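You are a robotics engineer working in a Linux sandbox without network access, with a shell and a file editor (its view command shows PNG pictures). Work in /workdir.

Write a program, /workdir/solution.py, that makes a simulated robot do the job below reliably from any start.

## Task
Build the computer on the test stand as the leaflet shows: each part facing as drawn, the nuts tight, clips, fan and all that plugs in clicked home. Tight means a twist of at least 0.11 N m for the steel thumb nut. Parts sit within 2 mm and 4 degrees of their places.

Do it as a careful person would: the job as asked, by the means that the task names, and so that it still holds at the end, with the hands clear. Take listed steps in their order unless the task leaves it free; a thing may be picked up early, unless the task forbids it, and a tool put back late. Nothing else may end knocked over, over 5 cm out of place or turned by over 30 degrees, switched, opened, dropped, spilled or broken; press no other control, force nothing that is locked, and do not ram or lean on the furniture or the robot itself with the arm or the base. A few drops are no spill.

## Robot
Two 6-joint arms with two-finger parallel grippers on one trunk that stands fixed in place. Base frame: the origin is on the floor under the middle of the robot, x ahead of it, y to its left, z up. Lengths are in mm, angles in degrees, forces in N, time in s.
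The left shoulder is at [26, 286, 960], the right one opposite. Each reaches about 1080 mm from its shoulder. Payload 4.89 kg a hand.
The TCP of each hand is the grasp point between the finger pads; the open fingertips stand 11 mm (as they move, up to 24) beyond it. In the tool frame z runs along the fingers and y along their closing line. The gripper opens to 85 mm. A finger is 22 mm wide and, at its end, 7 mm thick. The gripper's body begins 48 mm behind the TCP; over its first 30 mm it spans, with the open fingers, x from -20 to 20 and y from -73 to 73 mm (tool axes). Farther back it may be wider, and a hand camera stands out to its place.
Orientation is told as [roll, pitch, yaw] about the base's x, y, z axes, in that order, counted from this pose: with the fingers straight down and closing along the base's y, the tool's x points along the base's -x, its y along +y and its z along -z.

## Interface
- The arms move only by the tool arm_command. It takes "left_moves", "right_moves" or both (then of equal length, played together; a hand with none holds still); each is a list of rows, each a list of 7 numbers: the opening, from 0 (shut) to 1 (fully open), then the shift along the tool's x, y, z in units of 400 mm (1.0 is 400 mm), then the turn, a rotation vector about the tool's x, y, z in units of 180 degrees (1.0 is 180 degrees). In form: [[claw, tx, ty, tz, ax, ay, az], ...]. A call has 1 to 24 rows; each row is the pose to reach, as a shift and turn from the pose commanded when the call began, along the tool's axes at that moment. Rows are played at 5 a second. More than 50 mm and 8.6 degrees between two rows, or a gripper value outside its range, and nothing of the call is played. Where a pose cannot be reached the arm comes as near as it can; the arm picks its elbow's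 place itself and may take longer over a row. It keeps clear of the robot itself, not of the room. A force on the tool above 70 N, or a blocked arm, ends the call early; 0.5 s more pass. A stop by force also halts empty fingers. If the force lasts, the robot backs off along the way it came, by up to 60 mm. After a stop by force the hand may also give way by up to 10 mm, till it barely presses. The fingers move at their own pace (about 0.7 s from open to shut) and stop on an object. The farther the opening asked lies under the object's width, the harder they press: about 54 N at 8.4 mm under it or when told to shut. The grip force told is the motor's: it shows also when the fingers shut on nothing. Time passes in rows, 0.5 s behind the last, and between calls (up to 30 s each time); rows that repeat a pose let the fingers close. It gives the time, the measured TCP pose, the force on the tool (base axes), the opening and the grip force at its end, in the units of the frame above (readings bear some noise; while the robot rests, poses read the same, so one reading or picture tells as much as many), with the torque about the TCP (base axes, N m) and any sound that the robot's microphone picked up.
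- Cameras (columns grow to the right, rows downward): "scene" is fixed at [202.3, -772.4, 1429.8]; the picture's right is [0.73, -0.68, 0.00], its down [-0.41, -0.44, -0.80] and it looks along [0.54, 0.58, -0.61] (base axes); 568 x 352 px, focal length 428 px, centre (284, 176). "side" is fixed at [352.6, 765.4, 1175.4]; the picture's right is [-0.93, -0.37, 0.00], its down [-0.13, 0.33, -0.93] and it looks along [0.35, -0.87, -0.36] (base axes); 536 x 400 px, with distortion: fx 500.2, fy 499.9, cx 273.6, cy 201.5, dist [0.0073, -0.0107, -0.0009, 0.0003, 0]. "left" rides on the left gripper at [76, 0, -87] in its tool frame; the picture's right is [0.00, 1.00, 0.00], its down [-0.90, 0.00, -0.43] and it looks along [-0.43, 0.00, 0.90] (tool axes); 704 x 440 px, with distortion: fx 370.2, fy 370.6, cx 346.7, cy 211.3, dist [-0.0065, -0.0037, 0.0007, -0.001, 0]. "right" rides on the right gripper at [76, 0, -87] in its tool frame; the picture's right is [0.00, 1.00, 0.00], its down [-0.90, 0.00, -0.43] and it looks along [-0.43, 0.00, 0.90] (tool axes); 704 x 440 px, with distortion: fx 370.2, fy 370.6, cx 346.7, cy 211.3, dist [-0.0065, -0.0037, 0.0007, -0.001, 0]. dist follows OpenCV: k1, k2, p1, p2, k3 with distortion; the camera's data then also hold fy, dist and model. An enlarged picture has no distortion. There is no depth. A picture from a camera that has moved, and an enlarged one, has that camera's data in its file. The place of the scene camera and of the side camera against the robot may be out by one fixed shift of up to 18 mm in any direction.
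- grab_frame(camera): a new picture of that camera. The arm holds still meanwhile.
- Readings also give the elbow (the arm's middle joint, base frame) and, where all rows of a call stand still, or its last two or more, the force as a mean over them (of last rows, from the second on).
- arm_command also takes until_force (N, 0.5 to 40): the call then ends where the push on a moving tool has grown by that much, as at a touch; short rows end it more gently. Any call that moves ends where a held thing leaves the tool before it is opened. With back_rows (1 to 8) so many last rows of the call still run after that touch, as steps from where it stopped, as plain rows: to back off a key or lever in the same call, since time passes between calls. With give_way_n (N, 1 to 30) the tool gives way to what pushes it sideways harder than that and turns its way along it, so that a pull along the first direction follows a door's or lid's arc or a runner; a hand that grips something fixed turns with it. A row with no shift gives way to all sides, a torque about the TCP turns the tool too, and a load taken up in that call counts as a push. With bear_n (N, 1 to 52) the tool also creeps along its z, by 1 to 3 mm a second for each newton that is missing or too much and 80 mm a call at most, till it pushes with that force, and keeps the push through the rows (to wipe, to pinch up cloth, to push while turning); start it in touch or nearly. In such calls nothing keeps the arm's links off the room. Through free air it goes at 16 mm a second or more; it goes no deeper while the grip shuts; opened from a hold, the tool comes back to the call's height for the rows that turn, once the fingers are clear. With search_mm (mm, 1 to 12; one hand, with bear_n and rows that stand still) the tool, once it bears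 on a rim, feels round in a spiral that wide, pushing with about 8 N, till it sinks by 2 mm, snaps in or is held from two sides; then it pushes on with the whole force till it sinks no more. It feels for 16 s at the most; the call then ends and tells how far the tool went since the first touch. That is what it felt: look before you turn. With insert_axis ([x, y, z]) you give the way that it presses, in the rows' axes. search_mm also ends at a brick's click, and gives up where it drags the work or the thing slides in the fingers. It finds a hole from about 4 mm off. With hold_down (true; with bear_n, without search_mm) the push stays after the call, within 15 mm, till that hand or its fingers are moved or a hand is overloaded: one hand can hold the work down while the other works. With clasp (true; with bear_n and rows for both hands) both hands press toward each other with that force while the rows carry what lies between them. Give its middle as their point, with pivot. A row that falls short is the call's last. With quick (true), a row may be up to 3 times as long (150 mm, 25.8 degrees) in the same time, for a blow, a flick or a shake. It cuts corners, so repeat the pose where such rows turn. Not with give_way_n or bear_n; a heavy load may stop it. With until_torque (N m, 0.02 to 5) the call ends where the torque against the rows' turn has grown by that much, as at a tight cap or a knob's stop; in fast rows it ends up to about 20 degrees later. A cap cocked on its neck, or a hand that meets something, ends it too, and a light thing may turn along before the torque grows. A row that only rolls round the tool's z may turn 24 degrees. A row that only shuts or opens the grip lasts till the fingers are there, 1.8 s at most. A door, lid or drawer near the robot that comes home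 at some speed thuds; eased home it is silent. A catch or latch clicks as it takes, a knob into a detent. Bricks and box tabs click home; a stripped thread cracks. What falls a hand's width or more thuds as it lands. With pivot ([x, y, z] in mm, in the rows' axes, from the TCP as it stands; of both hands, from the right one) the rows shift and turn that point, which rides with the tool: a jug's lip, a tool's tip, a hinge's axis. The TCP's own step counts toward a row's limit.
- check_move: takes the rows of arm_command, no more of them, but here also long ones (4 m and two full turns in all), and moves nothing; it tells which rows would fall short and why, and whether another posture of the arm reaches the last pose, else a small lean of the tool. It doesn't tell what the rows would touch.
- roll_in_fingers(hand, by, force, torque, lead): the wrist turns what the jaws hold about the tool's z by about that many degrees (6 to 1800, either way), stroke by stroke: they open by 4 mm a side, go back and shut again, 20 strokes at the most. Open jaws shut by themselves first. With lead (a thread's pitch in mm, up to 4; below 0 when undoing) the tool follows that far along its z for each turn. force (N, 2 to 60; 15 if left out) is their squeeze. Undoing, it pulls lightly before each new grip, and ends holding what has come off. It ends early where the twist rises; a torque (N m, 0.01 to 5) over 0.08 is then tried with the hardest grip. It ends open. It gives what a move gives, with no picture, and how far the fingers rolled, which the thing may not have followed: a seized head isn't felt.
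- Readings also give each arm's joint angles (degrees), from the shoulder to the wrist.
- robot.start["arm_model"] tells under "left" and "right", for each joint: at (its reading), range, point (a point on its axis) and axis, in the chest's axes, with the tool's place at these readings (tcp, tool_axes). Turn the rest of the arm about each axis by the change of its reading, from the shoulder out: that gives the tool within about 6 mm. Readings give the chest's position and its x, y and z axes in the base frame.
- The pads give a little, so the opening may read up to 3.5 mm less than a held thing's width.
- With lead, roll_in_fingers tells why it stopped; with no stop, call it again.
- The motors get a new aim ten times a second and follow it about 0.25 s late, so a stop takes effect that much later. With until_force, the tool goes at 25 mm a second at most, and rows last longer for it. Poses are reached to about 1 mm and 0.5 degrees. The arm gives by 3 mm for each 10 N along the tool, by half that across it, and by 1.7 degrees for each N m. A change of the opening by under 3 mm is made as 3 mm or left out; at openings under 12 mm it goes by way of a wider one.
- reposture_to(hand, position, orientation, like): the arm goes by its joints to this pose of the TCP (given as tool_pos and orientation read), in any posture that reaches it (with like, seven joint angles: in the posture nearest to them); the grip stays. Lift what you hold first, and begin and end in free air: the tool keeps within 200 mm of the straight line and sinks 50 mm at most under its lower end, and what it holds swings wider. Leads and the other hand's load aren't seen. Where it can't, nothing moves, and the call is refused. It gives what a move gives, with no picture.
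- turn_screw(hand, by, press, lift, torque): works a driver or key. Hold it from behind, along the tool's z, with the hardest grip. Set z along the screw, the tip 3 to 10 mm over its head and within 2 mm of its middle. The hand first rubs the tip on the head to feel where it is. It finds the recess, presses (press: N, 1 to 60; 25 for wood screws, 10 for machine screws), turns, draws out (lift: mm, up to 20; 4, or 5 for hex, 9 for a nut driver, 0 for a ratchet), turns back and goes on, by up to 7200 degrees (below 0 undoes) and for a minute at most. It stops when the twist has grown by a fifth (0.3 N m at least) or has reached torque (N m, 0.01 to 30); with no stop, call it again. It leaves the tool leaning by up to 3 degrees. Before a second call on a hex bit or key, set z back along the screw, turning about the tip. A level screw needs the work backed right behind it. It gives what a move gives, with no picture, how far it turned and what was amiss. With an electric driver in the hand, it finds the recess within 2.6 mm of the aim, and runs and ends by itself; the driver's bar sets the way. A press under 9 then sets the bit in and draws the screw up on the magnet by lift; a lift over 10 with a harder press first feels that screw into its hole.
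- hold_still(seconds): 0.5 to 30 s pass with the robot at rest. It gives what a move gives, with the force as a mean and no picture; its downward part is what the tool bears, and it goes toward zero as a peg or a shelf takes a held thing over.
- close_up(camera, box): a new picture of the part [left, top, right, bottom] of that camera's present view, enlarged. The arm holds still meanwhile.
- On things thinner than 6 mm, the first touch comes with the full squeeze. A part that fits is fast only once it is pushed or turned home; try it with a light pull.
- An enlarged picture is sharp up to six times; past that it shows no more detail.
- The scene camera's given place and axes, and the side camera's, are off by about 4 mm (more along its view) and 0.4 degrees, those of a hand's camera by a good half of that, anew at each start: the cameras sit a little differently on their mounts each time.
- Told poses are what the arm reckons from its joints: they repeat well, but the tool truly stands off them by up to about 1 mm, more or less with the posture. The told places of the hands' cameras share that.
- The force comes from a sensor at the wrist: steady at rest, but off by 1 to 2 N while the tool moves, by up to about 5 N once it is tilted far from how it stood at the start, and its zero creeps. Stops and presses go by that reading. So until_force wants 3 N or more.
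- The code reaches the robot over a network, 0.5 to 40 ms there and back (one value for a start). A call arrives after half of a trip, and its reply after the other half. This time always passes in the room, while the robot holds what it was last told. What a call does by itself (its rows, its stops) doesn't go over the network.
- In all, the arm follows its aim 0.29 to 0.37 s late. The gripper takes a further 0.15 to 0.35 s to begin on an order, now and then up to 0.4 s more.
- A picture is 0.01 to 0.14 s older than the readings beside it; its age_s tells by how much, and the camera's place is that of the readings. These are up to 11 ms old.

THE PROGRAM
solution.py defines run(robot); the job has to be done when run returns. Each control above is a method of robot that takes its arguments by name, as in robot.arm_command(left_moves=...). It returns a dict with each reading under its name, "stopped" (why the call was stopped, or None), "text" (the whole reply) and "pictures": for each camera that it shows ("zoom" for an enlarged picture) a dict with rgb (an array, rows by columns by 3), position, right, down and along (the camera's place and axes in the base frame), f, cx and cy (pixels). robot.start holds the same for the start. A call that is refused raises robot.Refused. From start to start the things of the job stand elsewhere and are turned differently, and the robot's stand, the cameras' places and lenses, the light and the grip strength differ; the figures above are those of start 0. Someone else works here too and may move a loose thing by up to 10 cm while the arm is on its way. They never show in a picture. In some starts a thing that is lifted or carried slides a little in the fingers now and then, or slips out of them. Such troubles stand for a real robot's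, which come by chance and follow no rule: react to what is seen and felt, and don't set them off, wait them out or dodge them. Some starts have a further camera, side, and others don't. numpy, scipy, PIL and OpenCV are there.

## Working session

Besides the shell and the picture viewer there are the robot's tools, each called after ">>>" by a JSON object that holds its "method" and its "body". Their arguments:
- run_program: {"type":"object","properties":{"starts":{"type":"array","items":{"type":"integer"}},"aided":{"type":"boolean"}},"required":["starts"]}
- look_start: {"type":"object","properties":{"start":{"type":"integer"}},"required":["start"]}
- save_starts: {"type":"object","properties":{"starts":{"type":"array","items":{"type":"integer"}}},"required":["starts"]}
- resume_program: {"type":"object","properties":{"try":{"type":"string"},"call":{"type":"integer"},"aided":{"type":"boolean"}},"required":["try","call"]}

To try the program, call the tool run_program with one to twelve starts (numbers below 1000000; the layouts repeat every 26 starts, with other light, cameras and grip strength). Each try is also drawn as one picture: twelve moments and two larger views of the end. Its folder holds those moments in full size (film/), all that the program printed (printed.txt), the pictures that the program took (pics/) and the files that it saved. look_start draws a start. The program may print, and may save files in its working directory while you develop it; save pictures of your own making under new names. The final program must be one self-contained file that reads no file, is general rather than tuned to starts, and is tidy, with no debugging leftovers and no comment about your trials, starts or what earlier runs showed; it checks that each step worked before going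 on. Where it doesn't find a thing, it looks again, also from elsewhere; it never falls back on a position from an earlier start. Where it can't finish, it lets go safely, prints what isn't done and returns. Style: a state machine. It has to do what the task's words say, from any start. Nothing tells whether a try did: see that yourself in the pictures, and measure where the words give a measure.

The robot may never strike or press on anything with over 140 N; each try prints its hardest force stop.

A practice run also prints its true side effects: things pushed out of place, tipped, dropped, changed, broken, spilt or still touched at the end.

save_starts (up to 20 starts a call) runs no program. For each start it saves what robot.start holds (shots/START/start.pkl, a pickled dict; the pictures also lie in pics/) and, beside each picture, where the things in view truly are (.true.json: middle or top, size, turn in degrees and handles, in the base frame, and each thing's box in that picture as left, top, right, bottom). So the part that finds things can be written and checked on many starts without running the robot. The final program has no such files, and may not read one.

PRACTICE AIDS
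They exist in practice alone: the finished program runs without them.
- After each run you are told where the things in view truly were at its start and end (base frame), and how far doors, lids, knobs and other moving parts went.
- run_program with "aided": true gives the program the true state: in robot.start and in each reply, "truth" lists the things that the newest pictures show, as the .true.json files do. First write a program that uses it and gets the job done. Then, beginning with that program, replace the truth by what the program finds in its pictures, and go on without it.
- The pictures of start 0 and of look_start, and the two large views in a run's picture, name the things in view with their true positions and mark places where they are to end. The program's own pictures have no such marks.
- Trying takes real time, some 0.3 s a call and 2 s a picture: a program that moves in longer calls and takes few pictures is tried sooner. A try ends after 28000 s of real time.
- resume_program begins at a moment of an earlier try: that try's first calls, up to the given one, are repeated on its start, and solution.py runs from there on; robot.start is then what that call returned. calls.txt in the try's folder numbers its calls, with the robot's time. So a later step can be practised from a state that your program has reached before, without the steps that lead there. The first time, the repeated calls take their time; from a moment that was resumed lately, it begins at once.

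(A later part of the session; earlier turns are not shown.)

```bash
cd /workdir; tools/lg 055_start92 330 365 170 | grep -v register | head -40; echo ......; tools/lg 055_start92 555 845 170 | grep -v -E 'register|CHOOSE' | head -150
```

```text
[330]   discovered [('thumb nut', 0.55, [7, 140, 22])] missing []
[330] CHOOSE  step 2 t=788 cpu=112 
[330] LOCATE thumb nut step 2 t=788 cpu=112 
[335]   relocate thumb nut True 0.42 [  3.8 136.6  24.5][ -6.8 -59.5 -99.6] moved [0.6 1.7 5.2] err 
[335]   way_to_seat NONE 0.7s
[335]   way_aside r16/t32/w10 in part [-27.6  -4.9   5. ][ 90.  -0. 100.] 0.5s
[335] PICK thumb nut step 2 t=804 cpu=114 
[338]   pregrasp [-0.9  0.4  0.4] open 20.0
[341]   feel {'until_force': 6} False [-0.6  1.  -0. ] F [-0.4  0.9  0.4]
[342]   grips False 0.0 10.0
[344] >> pick: the fingers did not shut on the part as planned
[346] CHOOSE thumb nut step 2 t=829 cpu=114 
[346] LOCATE thumb nut step 2 t=829 cpu=114 
[351]   relocate thumb nut True 0.42 [  3.8 136.6  25. ][-14.9 -60.2 -89.2] moved [0.1 0.1 0.3] err 
[351]   way_to_seat NONE 0.8s
[351]   way_aside r16/t30/w10 in part [12.2 26.2  5. ][-90.   0. 160.] 0.6s
[351] PICK thumb nut step 2 t=838 cpu=116 
[353]   pregrasp [-0.2  0.5  0.4] open 20.0
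[355]   feel {'until_force': 6} False [-0.4 -0.4  1.7] F [-1.2  0.4  1.6]
[356]   grips False 0.0 10.0
[358] >> pick: the fingers did not shut on the part as planned
[360] CHOOSE thumb nut step 2 t=858 cpu=116 
[360] LOCATE thumb nut step 2 t=858 cpu=116 
[364]   relocate thumb nut True 0.88 [  58.5 -227.7    0.7][  -0.3   -0.1 -178.8] moved [ 0.  -0.3 -0.8] err 
[364]   way_to_seat l15/t20/w16 in part [-3.4  0.  28.9][180.  20. 180.] 0.6s
[364] PICK thumb nut step 2 t=866 cpu=117 
......
[555]   seat error [0.5 0.1 1.3]
[555] >> thumb nut fitted
[555] LOCATE thumb nut step 4 t=1409 cpu=120 
[561]   relocate thumb nut True 0.42 [  6.7 133.8  20.9][ -5.6 -65.4 -84.8] moved [-2.4 -1.8 -4.4] err 
[561]   way_to_seat NONE 0.7s
[561]   way_aside r13/t34/w16 in part [22.2  0.  -4. ][ -0.  80. 180.] 0.5s
[561] PICK thumb nut step 4 t=1423 cpu=122 
[563]   pregrasp [-1.   0.3 -1.3] open 30.0
[565]   feel {'until_force': 6} False [-0.3 -0.4  0.1] F [-0.3  0.5 -1.6]
[566]   grips False 0.0 16.0
[568] >> pick: the fingers did not shut on the part as planned
[570] LOCATE thumb nut step 4 t=1445 cpu=122 
[570] SEARCH  step 4 t=1445 cpu=122 
[574]   discovered [('thumb nut', 0.46, [117, -72, 31])] missing []
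[574] LOCATE thumb nut step 4 t=1452 cpu=131 
[579]   relocate thumb nut False 0.46 [111.9 -71.8  31.1][25.6 85.1 25.5] moved [0. 0. 0.] err 
[579] SEARCH  step 4 t=1472 cpu=132 
[583]   discovered [('thumb nut', 0.46, [-73, -97, 35])] missing []
[583] LOCATE thumb nut step 4 t=1480 cpu=140 
[587]   relocate thumb nut False 0.46 [-73.  -91.9  34.2][ -4.3  86.1 -96. ] moved [0. 0. 0.] err 
[587] SEARCH  step 4 t=1494 cpu=140 
[591]   discovered [('thumb nut', 0.29, [-138, -171, 22])] missing []
[596]   relocate thumb nut True 0.42 [-137.7 -180.2   19.1][ 71.2 -81.3 -86.2] moved [-7.7  5.  -2.6] err 
[596]   relocate processor False 0.54 [-132.2 -180.2   12.3][-0.9  1.2 83.8] moved [0. 0. 0.] err 
[596] LOCATE thumb nut step 4 t=1524 cpu=151 
[600]   relocate thumb nut True 0.42 [-137.8 -180.5   18.8][-76.4 -82.   59.7] moved [-0.1  0.  -0.4] err 
[600]   relocate processor False 0.54 [-132.2 -180.2   12.3][-0.9  1.2 83.8] moved [0. 0. 0.] err 
[600]   way_to_turn l18/t8/w16 in part [24.   0.   9.2][-180.   80.    0.] 0.7s
[600] PICK thumb nut step 4 t=1535 cpu=155 
[602]   pregrasp [ 1.  -0.7  0.2] open 30.0
[604]   feel {'until_force': 6} False [ 0.1 -0.3  0.2] F [ 1.7 -0.8  0.9]
[605]   grips False 0.0 16.0
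[607] >> pick: the fingers did not shut on the part as planned
[609] LOCATE thumb nut step 4 t=1557 cpu=155 
[613]   relocate thumb nut True 0.42 [-135.4 -181.4   26.4][-118.5  -73.6  104. ] moved [-1.1 -2.4  6.8] err 
[613]   relocate processor True 0.42 [-132.7 -180.    15. ][-178.1    1.   173.7] moved [ 0.1  0.4 -1.9] err 
[613]   way_to_turn l13/t28/w16 in part [20.3  0.  12.4][180. -70. 180.] 0.8s
[613] PICK thumb nut step 4 t=1566 cpu=159 
[615] >> pick: the thumb nut is no longer where it was
[617] LOCATE thumb nut step 4 t=1580 cpu=159 
[621]   relocate thumb nut False 0.42 [-135.4 -181.4   26.4][-118.5  -73.6  104. ] moved [0. 0. 0.] err 
[621] SEARCH  step 4 t=1586 cpu=160 
[625]   discovered [('thumb nut', 0.42, [-104, -72, 10])] missing []
[631]   relocate thumb nut False 0.42 [-104.   -71.8    5.4][-2.2 -2.2 90.8] moved [0. 0. 0.] err 
[631] SEARCH  step 4 t=1616 cpu=168 
[637]   discovered [('thumb nut', 0.37, [-121, -102, 10])] missing []
[641]   relocate thumb nut False 0.37 [-119.8 -101.1    4.8][-18.8  -6.8  94.9] moved [0. 0. 0.] err 
[641] SEARCH  step 4 t=1645 cpu=175 
[646]   discovered [('thumb nut', 0.31, [-63, -169, 10])] missing []
[652]   relocate thumb nut False 0.31 [ -66.2 -168.5    5.9][ -6.9  42.5 -13.3] moved [0. 0. 0.] err 
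[652] SEARCH  step 4 t=1676 cpu=182 
[656]   discovered [('thumb nut', 0.37, [-46, -196, 11])] missing []
[660]   relocate thumb nut False 0.37 [ -46.3 -195.6    5.9][ 0.8 -0.1 91.4] moved [0. 0. 0.] err 
[660] SEARCH  step 4 t=1695 cpu=188 
[664]   discovered [('thumb nut', 0.47, [77, -99, 26])] missing []
[664] LOCATE thumb nut step 4 t=1702 cpu=194 
[669]   relocate thumb nut False 0.47 [ 76.6 -93.6  25.5][ -0.5 -85.7  91. ] moved [0. 0. 0.] err 
[669] SEARCH  step 4 t=1720 cpu=195 
[673]   discovered [('thumb nut', 0.37, [37, -171, 7])] missing []
[677]   relocate thumb nut True 0.42 [  26.4 -179.3    8.9][-23.7  82.2  64. ] moved [-3.4 10.2  2.2] err 
[677] LOCATE thumb nut step 4 t=1742 cpu=205 
[681]   relocate thumb nut False 0.42 [  26.4 -179.3    8.9][-23.7  82.2  64. ] moved [0. 0. 0.] err 
[681] SEARCH  step 4 t=1750 cpu=205 
[685]   discovered [('thumb nut', 0.3, [101, -17, 30])] missing []
[689]   relocate thumb nut True 0.42 [104.7 -14.3  27.8][-24.3 -58.5  29.3] moved [2.2 1.2 0. ] err 
[689] LOCATE thumb nut step 4 t=1773 cpu=215 
[693]   relocate thumb nut True 0.42 [104.6 -14.3  27.3][-21.5 -59.8  26. ] moved [ 0.   0.1 -0.6] err 
[693]   way_to_seat r19/t2/w16 in part [17.9  0.  21.1][180. -60. 180.] 1.3s
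[693] PICK thumb nut step 4 t=1781 cpu=217 
[695]   pregrasp [ 0.5  0.7 -0.6] open 30.0
[698]   feel {'until_force': 6} False [-0.3  0.6 -0.4] F [ 0.3 -1.3 -0.7]
[699]   grips False 0.0 16.0
[701] >> pick: the fingers did not shut on the part as planned
[703] LOCATE thumb nut step 4 t=1805 cpu=217 
[707]   relocate thumb nut True 0.42 [105.6 -17.   25.9][  11.    62.6 -167.3] moved [-2.7 -1.  -1.4] err 
[707]   way_to_seat r21/t43/w16 in part [-15.6   0.   24.5][180.  20. 180.] 1.3s
[707] PICK thumb nut step 4 t=1812 cpu=220 
[709]   pregrasp [ 1.   1.1 -0. ] open 30.0
[711]   feel {'until_force': 6} False [ 0.3 -0.4 -0.7] F [ 2.  -2.  -1.6]
[712]   grips False 2.8 16.0
[714] >> pick: the fingers did not shut on the part as planned
[716] LOCATE thumb nut step 4 t=1834 cpu=220 
[720]   relocate thumb nut True 0.42 [105.3 -14.1  25.3][   6.    62.1 -172.7] moved [ 2.9  0.3 -0.5] err 
[720]   way_to_seat r28/t2/w16 in part [19.   0.  21.8][180. -60. 180.] 1.3s
[720] PICK thumb nut step 4 t=1842 cpu=222 
[722]   pregrasp [-0.1  0.4 -0.4] open 30.0
[724]   feel {'until_force': 6} False [-0.4  0.   0.9] F [-0.4 -1.  -0.6]
[725]   grips False 0.0 16.0
[727] >> pick: the fingers did not shut on the part as planned
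[729] LOCATE thumb nut step 4 t=1865 cpu=222 
[729] SEARCH  step 4 t=1865 cpu=222 
[733]   discovered [('thumb nut', 0.38, [105, 86, 22])] missing []
[737]   relocate thumb nut False 0.38 [105.8  89.1  18.4][  0.5 -43.9  67.1] moved [0. 0. 0.] err 
[737] SEARCH  step 4 t=1889 cpu=231 
[741]   discovered [('thumb nut', 0.44, [117, 95, 5])] missing []
[741] LOCATE thumb nut step 4 t=1895 cpu=237 
[745]   relocate thumb nut False 0.44 [117.   92.7  -0.1][ 3.3 21.6 90.7] moved [0. 0. 0.] err 
[745] SEARCH  step 4 t=1906 cpu=237 
[750]   discovered [('thumb nut', 0.51, [106, 31, 12])] missing []
[750] LOCATE thumb nut step 4 t=1916 cpu=245 
[754]   relocate thumb nut True 0.61 [104.6  30.2   1.5][ 1.5  2.6 90. ] moved [-0.5  0.8 -5. ] err 
[754]   way_to_seat NONE 1.1s
[754]   way_to_nudge NONE 14.5s
[754]   way_aside NONE 14.9s
[754] >> locate: no hand gets at the thumb nut
[754] LOCATE thumb nut step 4 t=1930 cpu=262 
[758]   relocate thumb nut False 0.61 [104.6  30.2   1.5][ 1.5  2.6 90. ] moved [0. 0. 0.] err 
[758] SEARCH  step 4 t=1952 cpu=263 
[762]   discovered [('thumb nut', 0.32, [-13, 93, 11])] missing []
[767]   relocate thumb nut False 0.32 [-13.6  92.    5.6][ 5.4  7.7 89.3] moved [0. 0. 0.] err 
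[767] SEARCH  step 4 t=1978 cpu=273 
[771]   discovered [('thumb nut', 0.33, [-94, -93, 32])] missing []
[775]   relocate thumb nut False 0.33 [-92.8 -91.2  27.3][-15.6 -15.7  94.2] moved [0. 0. 0.] err 
[775] SEARCH  step 4 t=1997 cpu=280 
[779]   discovered [('thumb nut', 0.46, [105, -24, 12])] missing []
[779] LOCATE thumb nut step 4 t=2004 cpu=286 
[784]   relocate thumb nut True 0.44 [104.5 -17.8  -0.6][-0.1  0.6 83.4] moved [ 6.2  0.5 -7.4] err 
[784]   way_to_seat NONE 1.0s
[784]   way_to_nudge NONE 14.2s
[784]   way_aside NONE 14.6s
[784] >> locate: no hand gets at the thumb nut
[784] LOCATE thumb nut step 4 t=2022 cpu=303 
[788]   relocate thumb nut False 0.44 [104.5 -17.8  -0.6][-0.1  0.6 83.4] moved [0. 0. 0.] err 
[788] SEARCH  step 4 t=2046 cpu=304 
[792]   discovered [('thumb nut', 0.4, [117, -100, 4])] missing []
[796]   relocate thumb nut True 0.42 [113.9 -97.1  12.9][-133.5  -78.9 -136.1] moved [-2.2  2.7  7.9] err 
[796] LOCATE thumb nut step 4 t=2068 cpu=312 
[800]   relocate thumb nut True 0.42 [113.7 -97.2  12.8][-132.6  -78.1 -137.5] moved [-0.   0.3 -0.1] err 
[800]   way_to_turn r14/t28/w16 in part [20.6  0.  15.2][180. -70. 180.] 0.7s
[800] PICK thumb nut step 4 t=2077 cpu=314 
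[802] >> pick: the thumb nut is no longer where it was
[804] LOCATE thumb nut step 4 t=2087 cpu=314 
[808]   relocate thumb nut True 0.42 [113.9 -97.3  13. ][124.7 -75.  -33.6] moved [-0.1 -0.2  0.1] err 
[808]   way_to_turn l15/t29/w16 in part [20.6 -0.  15.2][-180.   70.    0.] 0.8s
[808] PICK thumb nut step 4 t=2094 cpu=315 
[812]   pregrasp [ 2.6 -0.9  0.3] open 30.0
[815]   feel {'until_force': 6} False [0.1 0.  0.4] F [-0.4 -0.2 -0.5]
[816]   grips False 0.0 16.0
[818] >> pick: the fingers did not shut on the part as planned
[820] LOCATE thumb nut step 4 t=2125 cpu=315 
[826]   relocate thumb nut True 0.42 [113.7 -97.1  13.4][114.5 -69.8 -22.8] moved [0.1 0.2 0.4] err 
[826]   way_to_turn r18/t8/w16 in part [20.   0.   7.5][  0. -90.   0.] 0.9s
[826] PICK thumb nut step 4 t=2142 cpu=317 
[828]   pregrasp [0.3 1.6 0.2] open 30.0
[830]   feel {'until_force': 6} False [-0.5 -0.1  0.4] F [-0.1 -0.4 -1.6]
[831]   grips False 0.0 16.0
[833] >> pick: the fingers did not shut on the part as planned
[835] LOCATE thumb nut step 4 t=2162 cpu=317 
[835] SEARCH  step 4 t=2162 cpu=317 
[839]   discovered [('thumb nut', 0.53, [202, -177, 15])] missing []
```

```bash
cd /workdir; tools/lg 055_start92 39 330 420 | grep -v -E 'register|CHOOSE|  at |feel|stroke|grips|pregrasp|held' | head -70
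```

```text
[39]   calib right 3 [ 0.   1.7 -3.4][0.1 0.3 0.2] stand [ 865.  -120.4  740.1][  0.   0. -90.] gain [121. 120. 120.]
[39]   stand [ 865.4 -119.9  740.4][  0.    0.  -89.9] leaflet [ -9.8 133.5   3.9][57.9 -0.5 -0.9]
[39] SURVEY  step 0 t=68 cpu=2 
[81]   discovered [('mainboard', 0.53, [-275, 21, 29]), ('rack', 0.73, [276, -9, 7]), ('block', 0.83, [-285, -158, 6]), ('graphics card', 0.73, [124, 51, 13]), ('network card', 0.76, [310, -195, 2]), ('diagnostic card', 0.6, [-55, 70, 8]), ('cooler', 0.67, [-13, -170, 20]), ('fan', 0.79, [203, -177, 6]), ('memory module', 0.85, [372, 24, 23]), ('memory module', 0.72, [334, 24, 23]), ('power module', 0.55, [62, -89, 1
[81]   discovered [] missing []
[81]   discovered [] missing []
[87]   relocate thumb nut True 0.43 [-126.5 -115.     7.3][ 3.2 -3.7 89.2] moved [-0.2  3.8 -0.6] err 
[87]   relocate thumb nut False 0.52 [-120.7 -113.1   -1. ][-6.4 -6.7 89.8] moved [0. 0. 0.] err 
[87] LOCATE graphics card step 0 t=174 cpu=16 
[93]   relocate graphics card True 0.66 [119.4  79.2  18.7][89.6 -0.3  9.8] moved [-0.4  0.4  1.7] err 
[93]   way_aside r8/t10/w57 in part [ 7.1 11.4 28.7][ 90.   0. -10.] 0.6s
[93] PICK graphics card step 0 t=191 cpu=17 
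[100] PUT_DOWN graphics card step 0 t=204 cpu=17 r30/t8/w57 in part [ 7.1 11.4 28.7][ 90.   0. -10.]
[105] LOCATE thumb nut step 0 t=217 cpu=17 
[111]   relocate thumb nut True 0.43 [-126.6 -115.2    7.4][ 3.7 -2.4 87.9] moved [-0.1  0.1  0.1] err 
[111]   relocate thumb nut False 0.52 [-120.7 -113.1   -1. ][-6.4 -6.7 89.8] moved [0. 0. 0.] err 
[111]   way_aside l9/t9/w16 in part [-3.9  0.  26.9][180.  10. 180.] 0.4s
[111] PICK thumb nut step 0 t=232 cpu=19 
[119] LOCATE power module step 0 t=249 cpu=19 
[125]   relocate power module True 0.81 [ 81.3 -85.7  13.6][-178.8  -83.3 -171.6] moved [-0.3 -0.2  0.2] err 
[125]   way_aside r7/t3/w52 in part [18.   0.  13.6][  0. -80.   0.] 0.5s
[125] PICK power module step 0 t=265 cpu=20 
[131] PUT_DOWN power module step 0 t=280 cpu=20 r7/t3/w52 in part [18.   0.  13.6][  0. -80.   0.]
[136] LOCATE thumb nut step 0 t=291 cpu=20 
[140]   relocate thumb nut True 0.83 [  -3.9 -101.9    6.5][ 0.1 -0.1 89.9] moved [-0.1  0.2  0.5] err 
[140]   way_aside r8/t0/w16 in part [-0.   0.  27.1][180.   0.   0.] 0.2s
[140] PICK thumb nut step 0 t=298 cpu=21 
[146] PUT_DOWN thumb nut step 0 t=310 cpu=21 r6/t0/w16 in part [-0.   0.  27.1][180.   0.   0.]
[151] LOCATE diagnostic card step 0 t=322 cpu=21 
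[155]   relocate diagnostic card True 0.65 [-72.   58.8  13.5][ 90.8   4.3 124.4] moved [-0.4  0.4  1.9] err 
[155]   way_aside r10/t16/w40 in part [-15.3  18.5  19.8][ -90.    0. -160.] 0.6s
[155] PICK diagnostic card step 0 t=331 cpu=22 
[162] PUT_DOWN diagnostic card step 0 t=344 cpu=22 r15/t16/w40 in part [-15.3  18.5  19.8][ -90.    0. -160.]
[167] LOCATE thumb nut step 0 t=356 cpu=22 
[174]   relocate thumb nut False 0.52 [-120.7 -113.1   -1. ][-6.4 -6.7 89.8] moved [0. 0. 0.] err 
[174] SEARCH  step 0 t=374 cpu=23 
[178]   discovered [('thumb nut', 0.53, [-172, -63, 5])] missing []
[178] LOCATE mainboard step 0 t=381 cpu=32 
[182]   relocate mainboard True 0.56 [-275.    21.2   16.8][ 0.  -0.1  0.1] moved [ 0.3 -0.2  0.1] err 
[182]   relocate cooler clip True 0.91 [-325.8 -105.5    7. ][-90.6 -78.4  75.6] moved [-0.2 -1.1 -0.4] err 
[182]   way_to_seat l11/t20/w22 in part [ 25.  -16.8  27.8][180.  20. -90.] 0.3s
[182] PICK mainboard step 0 t=398 cpu=33 
[190] INSERT mainboard step 0 t=412 cpu=33 l4/t20/w22 in part [ 25.  -16.8  27.8][180.  20. -90.]
[203] CHECK mainboard step 0 t=436 cpu=34 
[204]   seat error [0.3 0.4 0.2]
[204] >> mainboard fitted
[204] SEARCH  step 1 t=436 cpu=34 
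[208]   discovered [('board rest', 0.77, [-275, 20, 6])] missing []
[208] LOCATE thumb nut step 1 t=444 cpu=34 
[212]   relocate thumb nut False 0.53 [-171.5  -63.9    0.4][-0.5  6.1 87.9] moved [0. 0. 0.] err 
[212] SEARCH  step 1 t=451 cpu=35 
[216]   discovered [('thumb nut', 0.54, [-70, -162, 18])] missing []
[216] LOCATE thumb nut step 1 t=458 cpu=44 
[221]   relocate thumb nut False 0.54 [ -68.4 -161.6   12.9][-16.6  -0.9  91.6] moved [0. 0. 0.] err 
[221] SEARCH  step 1 t=481 cpu=44 
[225]   discovered [('thumb nut', 0.5, [93, 18, 30])] missing []
[225] LOCATE thumb nut step 1 t=489 cpu=53 
[229]   relocate thumb nut True 0.91 [-105.4 -243.     0.6][ 0.3 -0.2 91.5] moved [-0.4  0.4  1.8] err 
[229]   way_to_seat r11/t0/w16 in part [-0.   0.  27.1][180.   0. 180.] 0.6s
[229] PICK thumb nut step 1 t=503 cpu=54 
[235] INSERT thumb nut step 1 t=517 cpu=54 r3/t0/w16 in part [-0.   0.  27.1][180.   0. 180.]
[247] TIGHTEN thumb nut step 1 t=541 cpu=54 
[276] CHECK thumb nut step 1 t=646 cpu=54 
[277]   seat error [0.6 0.4 1. ]
[277] >> thumb nut fitted
[277] LOCATE thumb nut step 2 t=646 cpu=54 
[282]   relocate thumb nut False 0.50 [92.9 18.5 25. ][ 2.7 -5.2 88.8] moved [0. 0. 0.] err 
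[282] SEARCH  step 2 t=656 cpu=55 
[286]   discovered [('thumb nut', 0.26, [102, 28, 28])] missing []
[290]   relocate thumb nut True 0.42 [106.6  21.5  24.3][  8.2 -72.4  -7. ] moved [-6.4 -0.3 -2. ] err 
```

```bash
cd /workdir; sed -n 156,330p src/i_scene.py
```

```text
        costs = 80 / np.maximum(rooms, 1) + length(places - self.stand.pose[:3, 3]) / 200 + 20 * where_it_lay
        return places, np.where(rooms > 3, costs, np.inf)

    def meeting_places(self):
        """Points at which two hands may meet, and their costs: low over the bench and far from its edge is best."""
        places = np.array(list(itertools.product((-400, -290, -190, 0, 190, 290, 400), (-330, -195, -135, -70), (75, 125, 190))))
        costs = places[:, 2] / 60 + (np.maximum(-places[:, 1] - 110, 0) / 70) ** 2 + (places[:, 0] == 0)
        return apply(self.stand.pose, places), costs

    def covered(self, point, view):
        """Whether a view shows known parts round a point: they hide it, or their colours are what is seen there."""
        pixels, distances = view.project(point + 4.5 * direction(np.arange(0, 360, 60)))
        depth, owner, colour, normal = trace([thing.body for thing in self.near(point, 10) if thing.kind.grips], view, pixels)
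        explained = colour_match(view.sample(pixels), expected_features(colour, normal)) > 0.55
        return np.mean((owner >= 0) & (explained | (depth < distances - 3))) > 0.6

    def on_bench(self, points):
        x, y, _ = np.moveaxis(self.local(points), -1, 0)
        return (BENCH_AREA[0][0] < x) & (x < BENCH_AREA[0][1]) & (BENCH_AREA[1][0] < y) & (y < BENCH_AREA[1][1])

    def shows(self, view, points):
        """Which points are on the bench and not hidden from a view by the leaflet."""
        eye, ends = (apply(inverse(self.leaflet.pose), place) for place in (view.position, points))
        crossing = eye + (ends - eye) * eye[2] / (eye[2] - ends[..., 2:])
        hidden = (eye[2] * ends[..., 2] < 0) & (np.abs(crossing[..., 0]) < 208) & (crossing[..., 1] > 10)
        return self.on_bench(points) & ~hidden

    def _candidates(self, kinds, sights, all_ups):
        """Template matches on the bench and, for what may have fallen, on the mainboard."""
        found = candidates(kinds, sights, all_ups, self.shows)
        for board in self.of_kind(BOARD) * all_ups:
            radius = BOARD.shape.radius
            raised = [(view, apply(board.pose, 2 * EZ), radius)
                      for view, middle, reach in sights if length(middle - board.centre) < reach + radius]
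            on_board = candidates([kind for kind in kinds if kind in PARTS[1:]], raised, True,
                                  lambda view, points: np.all(np.abs(apply(inverse(board.pose), points)) < BOARD.shape.high + 5, -1))
            found = {kind: matches + on_board.get(kind, []) for kind, matches in found.items()}
        return found

    def _comb(self, kind, sights):
        """The best find, if any, of a thing that may lean on others or lie on top of them, in sights of one place."""
        views, (_, middle, radius) = [view for view, _, _ in sights], sights[0]
        for view in views:
            view.discount([thing.body for thing in self.things if thing.kind.grips and not thing.held])
        ground, apart = middle * (1, 1, 0) + self.level * EZ, max(0.3 * kind.shape.radius, 9)
        false, tried, best = [place for false_kind, place in self.false_sightings if false_kind is kind], [], (POSSIBLE, None)
        for _, start, _ in leaning_candidates(kind, views, ground, radius, range(0, 72, 4 * kind.cell + 2), self.shows):
            centre = apply(start, kind.shape.centre)
            if sum(length(centre - place) < apart for place in tried) < 6:
                tried.append(centre)
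                score, placed = refine(kind, start, views, self.occluders(kind, start), 2.5 * kind.cell + 2)
                refuted = any(length(apply(placed, kind.shape.centre) - place) < 6 for place in false)
                if score > best[0] and not refuted and self.plausible(kind, placed):
                    best = score, placed
            if len(tried) == 40 or best[0] > CERTAIN:
                break
        return [] if best[1] is None else [Thing(kind, best[1], best[0])]

    def discover(self, sights, kinds, all_ups=False, lost=None):
        """Look in the sights for the things of these kinds that are not known for sure, and hardest for a lost kind."""
        views, kinds = [view for view, _, _ in sights], [kind for kind in kinds if self.missing(kind, SURE) > 0]
        for kind, matches in self._candidates(kinds, sights, all_ups).items():
            wanted, apart = self.missing(kind, SURE), max(0.3 * kind.shape.radius, 9)
            known = [thing.centre for thing in self.of_kind(kind) if thing.score >= SURE and not thing.held]
            known += [place for false_kind, place in self.false_sightings if false_kind is kind]
            found, tried = [thing for thing in self.of_kind(kind) if thing.score < SURE], []
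            self.things = [thing for thing in self.things if thing not in found]
            if kind is lost and kind.grips and sights:
                found += self._comb(kind, sights)
            matches.sort(key=lambda match: -match[0] * kind.likelihood(match[1])
                         * (0.4 if self.covered(apply(match[1], kind.shape.centre), match[2]) else 1))
            for _, start, view in matches:
                centre = apply(start, kind.shape.centre)
                sure = [thing.centre for thing in found if thing.score >= SURE]
                if len(sure) >= wanted or len(tried) >= 3 * wanted + (16 if all_ups else 6):
                    break
                if any(length((centre - place)[:2]) < apart for place in known + sure):
                    continue
                if any(shift < 4 and turn < 15 for shift, turn in (distance(start, other) for other in tried)):
                    continue
                tried.append(start)
                chosen = [view] + best_views([v for v in views if v is not view], centre, 2 + 2 * (kind.cell > 2))
                score, placed = refine(kind, start, chosen, self.occluders(kind, start), 2.5 * kind.cell + 2)
                score *= 0.6 if kind.cell == 1 and self.covered(centre, view) else 1
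                if score > POSSIBLE and self.plausible(kind, placed):
                    found.append(Thing(kind, placed, score))
            for thing in sorted(found, key=lambda thing: -thing.score):
                if self.missing(kind) > 0 and self.plausible(kind, thing.pose):
                    thing.pose = nut_way_round(thing.pose, EZ) if kind is NUT else thing.pose
                    self.things.append(thing)

    def relocate(self, thing, views, least):
        """Fit a loose thing exactly to close views.  Tells whether it is there, with at least that share of its edges."""
        kind, others = thing.kind, self.occluders(thing.kind, thing.pose, thing)

        def fitted(start, reach, thorough):
            score, placed = refine(kind, start, views, others, reach, thorough)
            return score * self.plausible(kind, placed, thing), placed

        best = fitted(thing.pose, 7, True)
        if best[0] < 0.55:
            ground = thing.centre * (1, 1, 0) + EZ * max(apply(thing.pose, kind.shape.vertices)[:, 2].min(), self.level)
            matches = candidates([kind], [(view, ground, 12 + 0.5 * kind.shape.radius) for view in views], True)[kind]
            starts = [start for _, start, _ in matches[:4]] + [shifted(thing.pose, rise * EZ) for rise in (7, -7)]
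            starts += look_alikes(kind, best[1])
            starts += [shifted(best[1], way * (2 + 2 * kind.cell) * axis) for axis in best[1][:3, :3].T for way in (1, -1)]
            starts += [spun(kind, best[1], rot(axis, lean))
                       for axis in (EX, EY, EZ) for lean in (18, -18) if abs(best[1][2, :3] @ axis) < 0.8]
            tries = [fitted(start, 2.5 * kind.cell + 2, False) for start in starts]
            for _, start in sorted(tries, key=lambda result: -result[0])[:2]:
                best = max(best, fitted(start, 2, True), key=lambda result: result[0])
        score, placed = best
        if kind in (STICK, COOLER) and placed[2, 2] > 0.96 and abs(placed[2, 3] - self.level) < 9:
            flat_score, flat = fit_flat(kind, placed, self.level, views, others)
            placed = flat if 1.2 * flat_score > score and self.plausible(kind, flat, thing) else placed
        edges = kind.faint * edge_quality(kind.shape, placed, views, others, budget=200, tolerance=0.5)[0]
        if score < POSSIBLE or edges < least:
            return False
        thing.score, thing.exact = max(score, SURE) if edges >= CRISP else LIKELY, True
        if kind is NUT:
            placed = nut_way_round(placed, thing.pose[:3, 2] + 0.1 * EZ)
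        thing.pose = clip_way_round(placed, views) if kind is CLIP else placed
        return True

    def unstick(self):
        """Something has been taken away, so each thing deserves a new try."""
        for thing in self.things:
            thing.stuck = False

    def nearest_loose(self, thing):
        """The loose thing that lies nearest to a thing, if it is within a hand's width."""
        gaps = {other: other.boxes().gaps(thing.boxes(), 40)[0] for other in self.things if other.movable and other is not thing}
        return min((other for other in gaps if gaps[other] < 40), key=gaps.get, default=None)

    def find_pedestal(self, sights):
        """The processor's pedestal is under it if that lies high with nothing else to bear it; else it shows."""
        for processor in self.of_kind(PROCESSOR):
            under = pose(processor.centre * (1, 1, 0) + self.level * EZ, rot(EZ, heading(processor.pose[:3, 0])))
            if processor.pose[2, 3] > self.level + 8 and self.plausible(PEDESTAL, under, processor):
                self.things.append(Thing(PEDESTAL, under))
        self.discover(sights, [PEDESTAL])

    def fit_leaflet(self, views):
        start = self.stand.pose @ LEAFLET_BY_STAND
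        prior = start, stiffness((15, 5, 0.3), (0.3, 0.2, 2), self.stand.pose)
        self.leaflet.pose = fit_shape(LEAFLET.shape, start, views, 16, prior, budget=100, finest=2)


def find_stand(views):
    """The stand's pose in pictures from high above, or None."""
    sights = [(view, view.on_level(view.centre, USUAL_BENCH_HEIGHT), 420) for view in views]
    results = []
    for _, start, view in candidates([STAND], sights)[STAND][:5]:
        chosen = [view] + best_views([v for v in views if v is not view], start[:3, 3], 2)
        placed = fit_shape(STAND.shape, start, chosen, 16, (start, stiffness(30, (0.3, 0.3, 10))), budget=200, finest=3)
        results.append((judge(STAND, placed, chosen, ()), placed))
    score, placed = max(results, key=lambda result: result[0], default=(0, None))
    return placed if score > POSSIBLE else None


def bench_gain(views, stand=None):
    """The gains that make the commonest greyish colour, round the stand if that is known, the bench's grey."""
    places = [(x, y, 0) for x in range(-400, 400, 12) for y in range(-240, 110, 12) if x < -135 or y < -125]
    colours = []
    for view in views:
        pixels = np.mgrid[:view.width:9, :view.height:9].reshape(2, -1).T if stand is None else view.project(apply(stand, places))[0]
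        pixels = pixels[view.holds(pixels) & ~view.behind_fingers(pixels)].astype(int)
        colours.append(cv2.blur(view.rgb, (5, 5))[pixels[:, 1], pixels[:, 0]])
    colours = np.concatenate(colours).astype(float)
    colours = colours[::1 + len(colours) // 800]
    features = colour_features(colours) * (0.4, 1, 1)
    alike = length(features[:, None] - features) < 0.05
    greyish = length(features[:, 1:]) < 0.3
    return np.float32(BENCH / np.median(colours[alike[(alike.sum(1) * greyish).argmax()]], axis=0))
```

```bash
cd /workdir; grep -m1 discovered runs/055_start92/log.txt | cut -c430-900; tools/lg 055_start95 912 935 170 | grep -v register; echo; tools/lg 055_start95 1066 1085 170 | grep -v register; echo;  tools/lg 055_start86 585 612 170 | grep -v register; echo; tools/lg 055_start93 915 995 150 | grep -v -E 'register|CHOOSE|LOCATE|PICK|relocate'
```

```text
orage stick', 0.77, [107, -177, 4]), ('processor', 0.54, [-132, -180, 15]), ('cooler clip', 0.89, [-417, -148, 6]), ('cooler clip', 0.84, [-343, -101, 7]), ('coin cell', 0.64, [234, -67, 23]), ('beeper', 0.68, [-169, -98, 6]), ('thumb nut', 0.67, [-105, -243, 4]), ('thumb nut', 0.66, [-4, -102, 11]), ('thumb nut', 0.52, [-121, -114, 4]), ('thumb nut', 0.38, [-122, -115, 13])] missing []
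[914]   seat error [0.3 0.8 1. ]
[914] >> memory module fitted
[914] CHOOSE  step 13 t=2128 cpu=61 
[914] LOCATE power module step 13 t=2128 cpu=61 
[918]   relocate power module True 0.59 [427.   10.8   7.4][-176.1  -86.5  100.3] moved [ 0.1 -0.1 -0. ] err 
[918]   way_to_seat r29/t4/w38 in part [19.4 19.  19. ][ 90.   0. -90.] 0.6s
[918] PICK power module step 13 t=2137 cpu=62 
[920]   pregrasp [ 1.2 -0.2 -0.6] open 52.0
[922]   feel {'until_force': 6} False [-0.1 -0.4  1.1] F [-0.3  0.7  0.6]
[923] STOP stopped in row 1 (right hand): the force on the tool passed its limit at 70 N (the readings are from after the stop); the commanded pose is now the measured on
[923] >> pick: the right arm was stopped: stopped in row 1 (right hand): the force on the tool passed its limit at 70 N (the readings are from after the stop); the comman
[925] CHOOSE power module step 13 t=2152 cpu=62 
[925] LOCATE power module step 13 t=2152 cpu=62 
[929]   relocate power module True 0.58 [426.6  11.8   7.6][-174.9  -86.2   99.5] moved [0.9 0.5 0.2] err 
[929]   way_to_seat r29/t4/w38 in part [19.4 19.  19. ][-90.   0.  90.] 0.2s
[929] PICK power module step 13 t=2158 cpu=63 
[931]   pregrasp [-0.7 -0.2 -0.5] open 52.0
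[934]   feel {'until_force': 6} False [ 0.1 -0.3 -0.1] F [-0.9  0.4  0.7]
[935]   grips True 37.6 38.0

[1067] CHECK diagnostic card step 16 t=2467 cpu=72 
[1068]   seat error [ 0.1 -0.1  0.1]
[1068] >> diagnostic card fitted
[1068] CHOOSE  step 17 t=2467 cpu=72 
[1068] LOCATE beeper step 17 t=2467 cpu=72 
[1072]   relocate beeper True 0.72 [ -65.6 -173.8    7.4][ -96.3   65.3 -156.1] moved [-0.5 -1.4  1.4] err 
[1072]   way_to_seat l25/t63/w12 in part [16.8 -0.  30.8][180.  30.   0.] 0.2s
[1072] PICK beeper step 17 t=2473 cpu=72 
[1074] TXT left hand out of reach, approached as far as the arm can: row 24 (row 24: the arm would meet the robot's body; short by 22.0 mm and 4.0 degrees)
[1075] >> pick: the left arm fell short
[1077] CHOOSE beeper step 17 t=2490 cpu=72 
[1077] LOCATE beeper step 17 t=2490 cpu=72 
[1083]   relocate beeper True 0.62 [ -65.8 -173.7    7.2][ -88.4   56.7 -149.3] moved [0.1 0.2 0.3] err 
[1083]   way_to_seat l24/t59/w12 in part [-16.8  -0.   30.8][180. -30.   0.] 0.2s
[1083] PICK beeper step 17 t=2506 cpu=73 
[1085] TXT left hand out of reach, approached as far as the arm can: row 24 (row 24: the arm would meet the robot's body; short by 6.0 mm and 1.0 degrees)

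[586]   pregrasp [ 0.6 -0.  -0.4] open 36.1
[589]   feel {'until_force': 6} False [-0.   0.3 -0.3] F [-0.5  0.4  0.2]
[590]   grips True 22.0 22.1
[591] STOP stopped in row 7 (right hand): the held thing left the tool; the commanded pose is now the measured one
[591] >> pick: the right arm was stopped: stopped in row 7 (right hand): the held thing left the tool; the commanded pose is now the measured one
[592] CHOOSE  step 6 t=1532 cpu=43 
[592] SEARCH  step 6 t=1532 cpu=43 
[596]   discovered [('storage stick', 0.66, [179, -178, 5])] missing []
[596] CHOOSE  step 6 t=1542 cpu=51 
[596] LOCATE storage stick step 6 t=1542 cpu=51 
[600]   relocate storage stick True 0.56 [ 180.4 -183.    -0.1][  24.3    0.1 -164.7] moved [-2.6 -0.8 -1. ] err 
[600]   way_to_seat l35/t66/w80 in part [ 0.  16.8 11.4][90. 90.  0.] 0.3s
[600] PICK storage stick step 6 t=1556 cpu=52 
[603] TXT left hand out of reach, approached as far as the arm can: row 8 (row 8: the arm would meet the robot's body; short by 16.0 mm and 1.0 degrees)
[603] >> pick: the left arm fell short
[603] CHOOSE storage stick step 6 t=1569 cpu=52 
[603] LOCATE storage stick step 6 t=1569 cpu=52 
[609]   relocate storage stick True 0.57 [ 180.2 -181.9    0. ][   0.2    0.3 -165.2] moved [-0.8 -0.3  0.5] err 
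[609]   way_to_seat r10/t10/w22 in part [ 4.3  0.  29.2][180. -10. 180.] 0.1s
[609] PICK storage stick step 6 t=1585 cpu=52 
[611]   pregrasp [-0.7 -0.5  0.1] open 36.1

[918]   seat error [ 0.6 -0.4  0.6]
[918] >> memory module fitted
[923]   way_to_seat r27/t47/w52 in part [20.2  0.  39.8][180.  50.   0.] 0.5s
[923] >> pick: there is no clear way for the right arm
[929]   way_to_seat r35/t47/w52 in part [20.3 -0.  43.2][180.  50.   0.] 0.0s
[929] >> pick: there is no clear way for the right arm
[935]   way_to_seat r40/t47/w52 in part [20.3 -0.  43.2][180.  50.   0.] 0.1s
[935] >> pick: there is no clear way for the right arm
[941]   way_to_seat r41/t47/w52 in part [20.2  0.  39.8][180.  50.   0.] 0.1s
[941] >> pick: there is no clear way for the right arm
[947]   way_to_seat r42/t47/w52 in part [20.3  0.  36.6][180.  50.   0.] 0.1s
[947] >> pick: there is no clear way for the right arm
[953]   way_to_seat r47/t47/w52 in part [20.3  0.  36.6][180.  50.   0.] 0.1s
[953] >> pick: there is no clear way for the right arm
[959]   way_to_seat r54/t47/w52 in part [20.3 -0.  43.2][180.  50.   0.] 0.1s
[959] >> pick: there is no clear way for the right arm
[965]   way_to_seat r55/t47/w52 in part [20.3  0.  36.6][180.  50.   0.] 0.1s
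[965] >> pick: there is no clear way for the right arm
[965] SEARCH  step 13 t=2253 cpu=56 
[969]   discovered [('power module', 0.26, [345, 211, 5])] missing []
[981]   way_to_seat r27/t47/w52 in part [20.2  0.  39.8][180.  50.   0.] 0.1s
[981] >> pick: there is no clear way for the right arm
[987]   way_to_seat NONE 0.0s
[987]   way_to_nudge r23/t34 shift [-34.1 -82.2  -0. ] 2.1s
[987]   way_aside r23/t34 shift [-34.1 -82.2  -0. ] 2.4s
[987] NUDGE power module step 13 t=2312 cpu=68 
[990]   feel {'until_force': 4.0} False [-0.2 -0.6  0. ] F [ 1.5 -1.6  1.7]
[991]   feel {'until_force': 12.0} False [-0.5  0.5  0.4] F [ 2.4 -1.   1.9]
```

```bash
cd /workdir; export OMP_NUM_THREADS=1; cat src/b_kin.py | sed -n 5,80p; sed -n 55,90p src/f_clear.py; grep -l "robot's body" runs/0[345]*/log.txt | wc -l;  grep -h "out of reach" runs/0[345]*/log.txt | sed -E 's/.*\(row [0-9]+: //; s/;.*//' | sort | uniq -c; grep -h "blocked" runs/0[2345]*/log.txt | grep STOP | cut -c1-150
```

```text
# ----------------------------------------------------------------------------

class Kinematics:
    """Closed-form kinematics of one arm, in the posture family that the arm starts in."""

    def __init__(self, model, chest):
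        moving = [0, 1, 3, 4, 5, 6]
        points = apply(chest, np.array(model["point"])[moving])
        axes = np.array(model["axis"])[moving] @ chest[:3, :3].T
        tcp = apply(chest, model["tcp"])
        self.limits = np.array(model["range"], float)[moving]
        self.limits[2, 0], self.limits[4, 0] = 10.0, 12.0
        self.base = points[0]
        self.mirror = 1.0 if axes[0][2] > 0 else -1.0
        across = unit(axes[1])

        def in_plane(a, b):
            return float(np.linalg.norm((b - a) - across * ((b - a) @ across)))

        self.upper = in_plane(points[1], points[2])
        self.fore = in_plane(points[2], points[3])
        self.offset = abs(float((points[4] - points[0]) @ across))
        self.wrist = abs(float((points[5] - points[4]) @ axes[4]))
        self.hand = abs(float((tcp - points[4]) @ axes[5]))

    def _frame(self, turn, pitch):
        """The arm plane's normal, and the directions along and across the last link in that plane."""
        out = EX * np.cos(turn) + EY * self.mirror * np.sin(turn)
        inward = -EX * np.sin(turn) + EY * self.mirror * np.cos(turn)
        return out, inward, out * np.cos(pitch) - EZ * np.sin(pitch), -out * np.sin(pitch) - EZ * np.cos(pitch)

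    def chain(self, q):
        """Tool poses, and the joint centres from the shoulder to the wrist, for any array of postures."""
        a1, a2, a3, a4, a5, a6 = np.moveaxis(np.radians(q), -1, 0)[..., None]
        out, inward, link, down = self._frame(a1, a2 + a3 - a4)
        elbow = self.base + self.upper * (out * np.sin(a2) + EZ * np.cos(a2))
        first = elbow + self.fore * (out * np.sin(a2 + a3) + EZ * np.cos(a2 + a3))
        second = first + inward * self.offset
        third = second + link * self.wrist
        z = down * np.sin(a5) + inward * np.cos(a5)
        x = -link * np.cos(a6) + (inward * np.sin(a5) - down * np.cos(a5)) * np.sin(a6)
        return pose(third + z * self.hand, np.stack([x, np.cross(z, x), z], -1)), (elbow, first, second, third, inward)

    def forward(self, q):
        return self.chain(q)[0]

    def solve(self, tools):
        """Joint angles for any array of tool poses; not numbers where out of reach."""
        x, z = tools[..., :3, 0], tools[..., :3, 2]
        third = tools[..., :3, 3] - z * self.hand - self.base
        with np.errstate(invalid="ignore", divide="ignore"):
            a1 = (np.arctan2(self.mirror * third[..., 1], third[..., 0])
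                  - np.arcsin(self.offset / np.hypot(third[..., 0], third[..., 1])))[..., None]
            out = self._frame(a1, 0.0)[0]
            pitch = np.arctan2(-dot(z, out), -z[..., 2:])
            _, inward, link, down = self._frame(a1, pitch)
            a5 = np.arccos(np.clip(dot(z, inward), -1, 1))
            a6 = np.arctan2(dot(x, inward * np.sin(a5) - down * np.cos(a5)), -dot(x, link))
            first = third - link * self.wrist
            reach, height = dot(first, out), first[..., 2:]
            cosine = (reach ** 2 + height ** 2 - self.upper ** 2 - self.fore ** 2) / (2 * self.upper * self.fore)
            a3 = np.arccos(cosine)
        a2 = np.arctan2(reach, height) - np.arctan2(self.fore * np.sin(a3), self.upper + self.fore * cosine)
        return np.degrees(np.concatenate([a1, a2, a3, a2 + a3 - pitch, a5, a6], -1))

    def margin(self, q):
        """Degrees to the nearest joint limit or singular posture; far below 0 out of reach."""
        return np.nan_to_num(np.minimum(q - self.limits[:, 0], self.limits[:, 1] - q).min(-1), nan=-180.0)

    def ease(self, tools):
        """The margin with which tool poses are reached."""
        return self.margin(self.solve(tools))
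        return smallest


def finger_spans(opening, squeezed=None):
    """Boxes round the fingers in the tool's frame; with squeezed, round all they sweep on shutting that far."""
    inner = (opening if squeezed is None else squeezed) / 2
    face, tip = opening / 2, fingertip_reach(2 * inner)
    spans = []
    for sign in (-1, 1):
        spans += [((-11, 11), (sign * inner, sign * (face + 7)), (tip - 39, tip)),
                  ((-7.5, 7.5), (sign * (inner + 6), sign * (face + 13.2)), (tip - 41, tip - 6.3))]
    return spans


def body_spans(opening):
    """Boxes round the rest of the hand: knuckles, palm, housing, sensor box, camera, its stalk, and the wrist."""
    tip, knuckle, link = fingertip_reach(opening), 47 + 0.36 * opening, 66 + 0.13 * opening
    spans = [((-16, 16), (sign * opening / 2, sign * knuckle), (tip - 58, tip - 39)) for sign in (-1, 1)]
    return spans + [((-21, 21), (-link, link), (-96, tip - 58)), ((-38, 38), (-42, 42), (-165, -96)),
                    ((-57, -30), (-20, 20), (-122, -82)), ((60, 102), (-16, 16), (-117, -82)),
                    ((37, 70), (-8, 8), (-128, -100)), ((-41, 41), (-41, 41), (-295, -165))]


def link_boxes(kinematics, postures):
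    """Boxes round upper arm, forearm and the two wrist links, tagged by posture."""
    elbow, first, second, third, inward = kinematics.chain(postures)[1]
    starts = np.concatenate([kinematics.base + 138 * inward, elbow, first, second])
    ends = np.concatenate([elbow + 138 * inward, first, second, third])
    radii = np.repeat([65.0, 52.0, 46.0, 46.0], len(postures))
    return Boxes((starts + ends) / 2, frame_zy(ends - starts, np.concatenate([inward, inward, third - second, inward])),
                 np.column_stack([radii, radii, length(ends - starts) / 2 + radii + 8]), np.tile(np.arange(len(postures)), 4))
2
      1 the arm can't take that pose from this posture
      3 the arm would meet the robot's body
```

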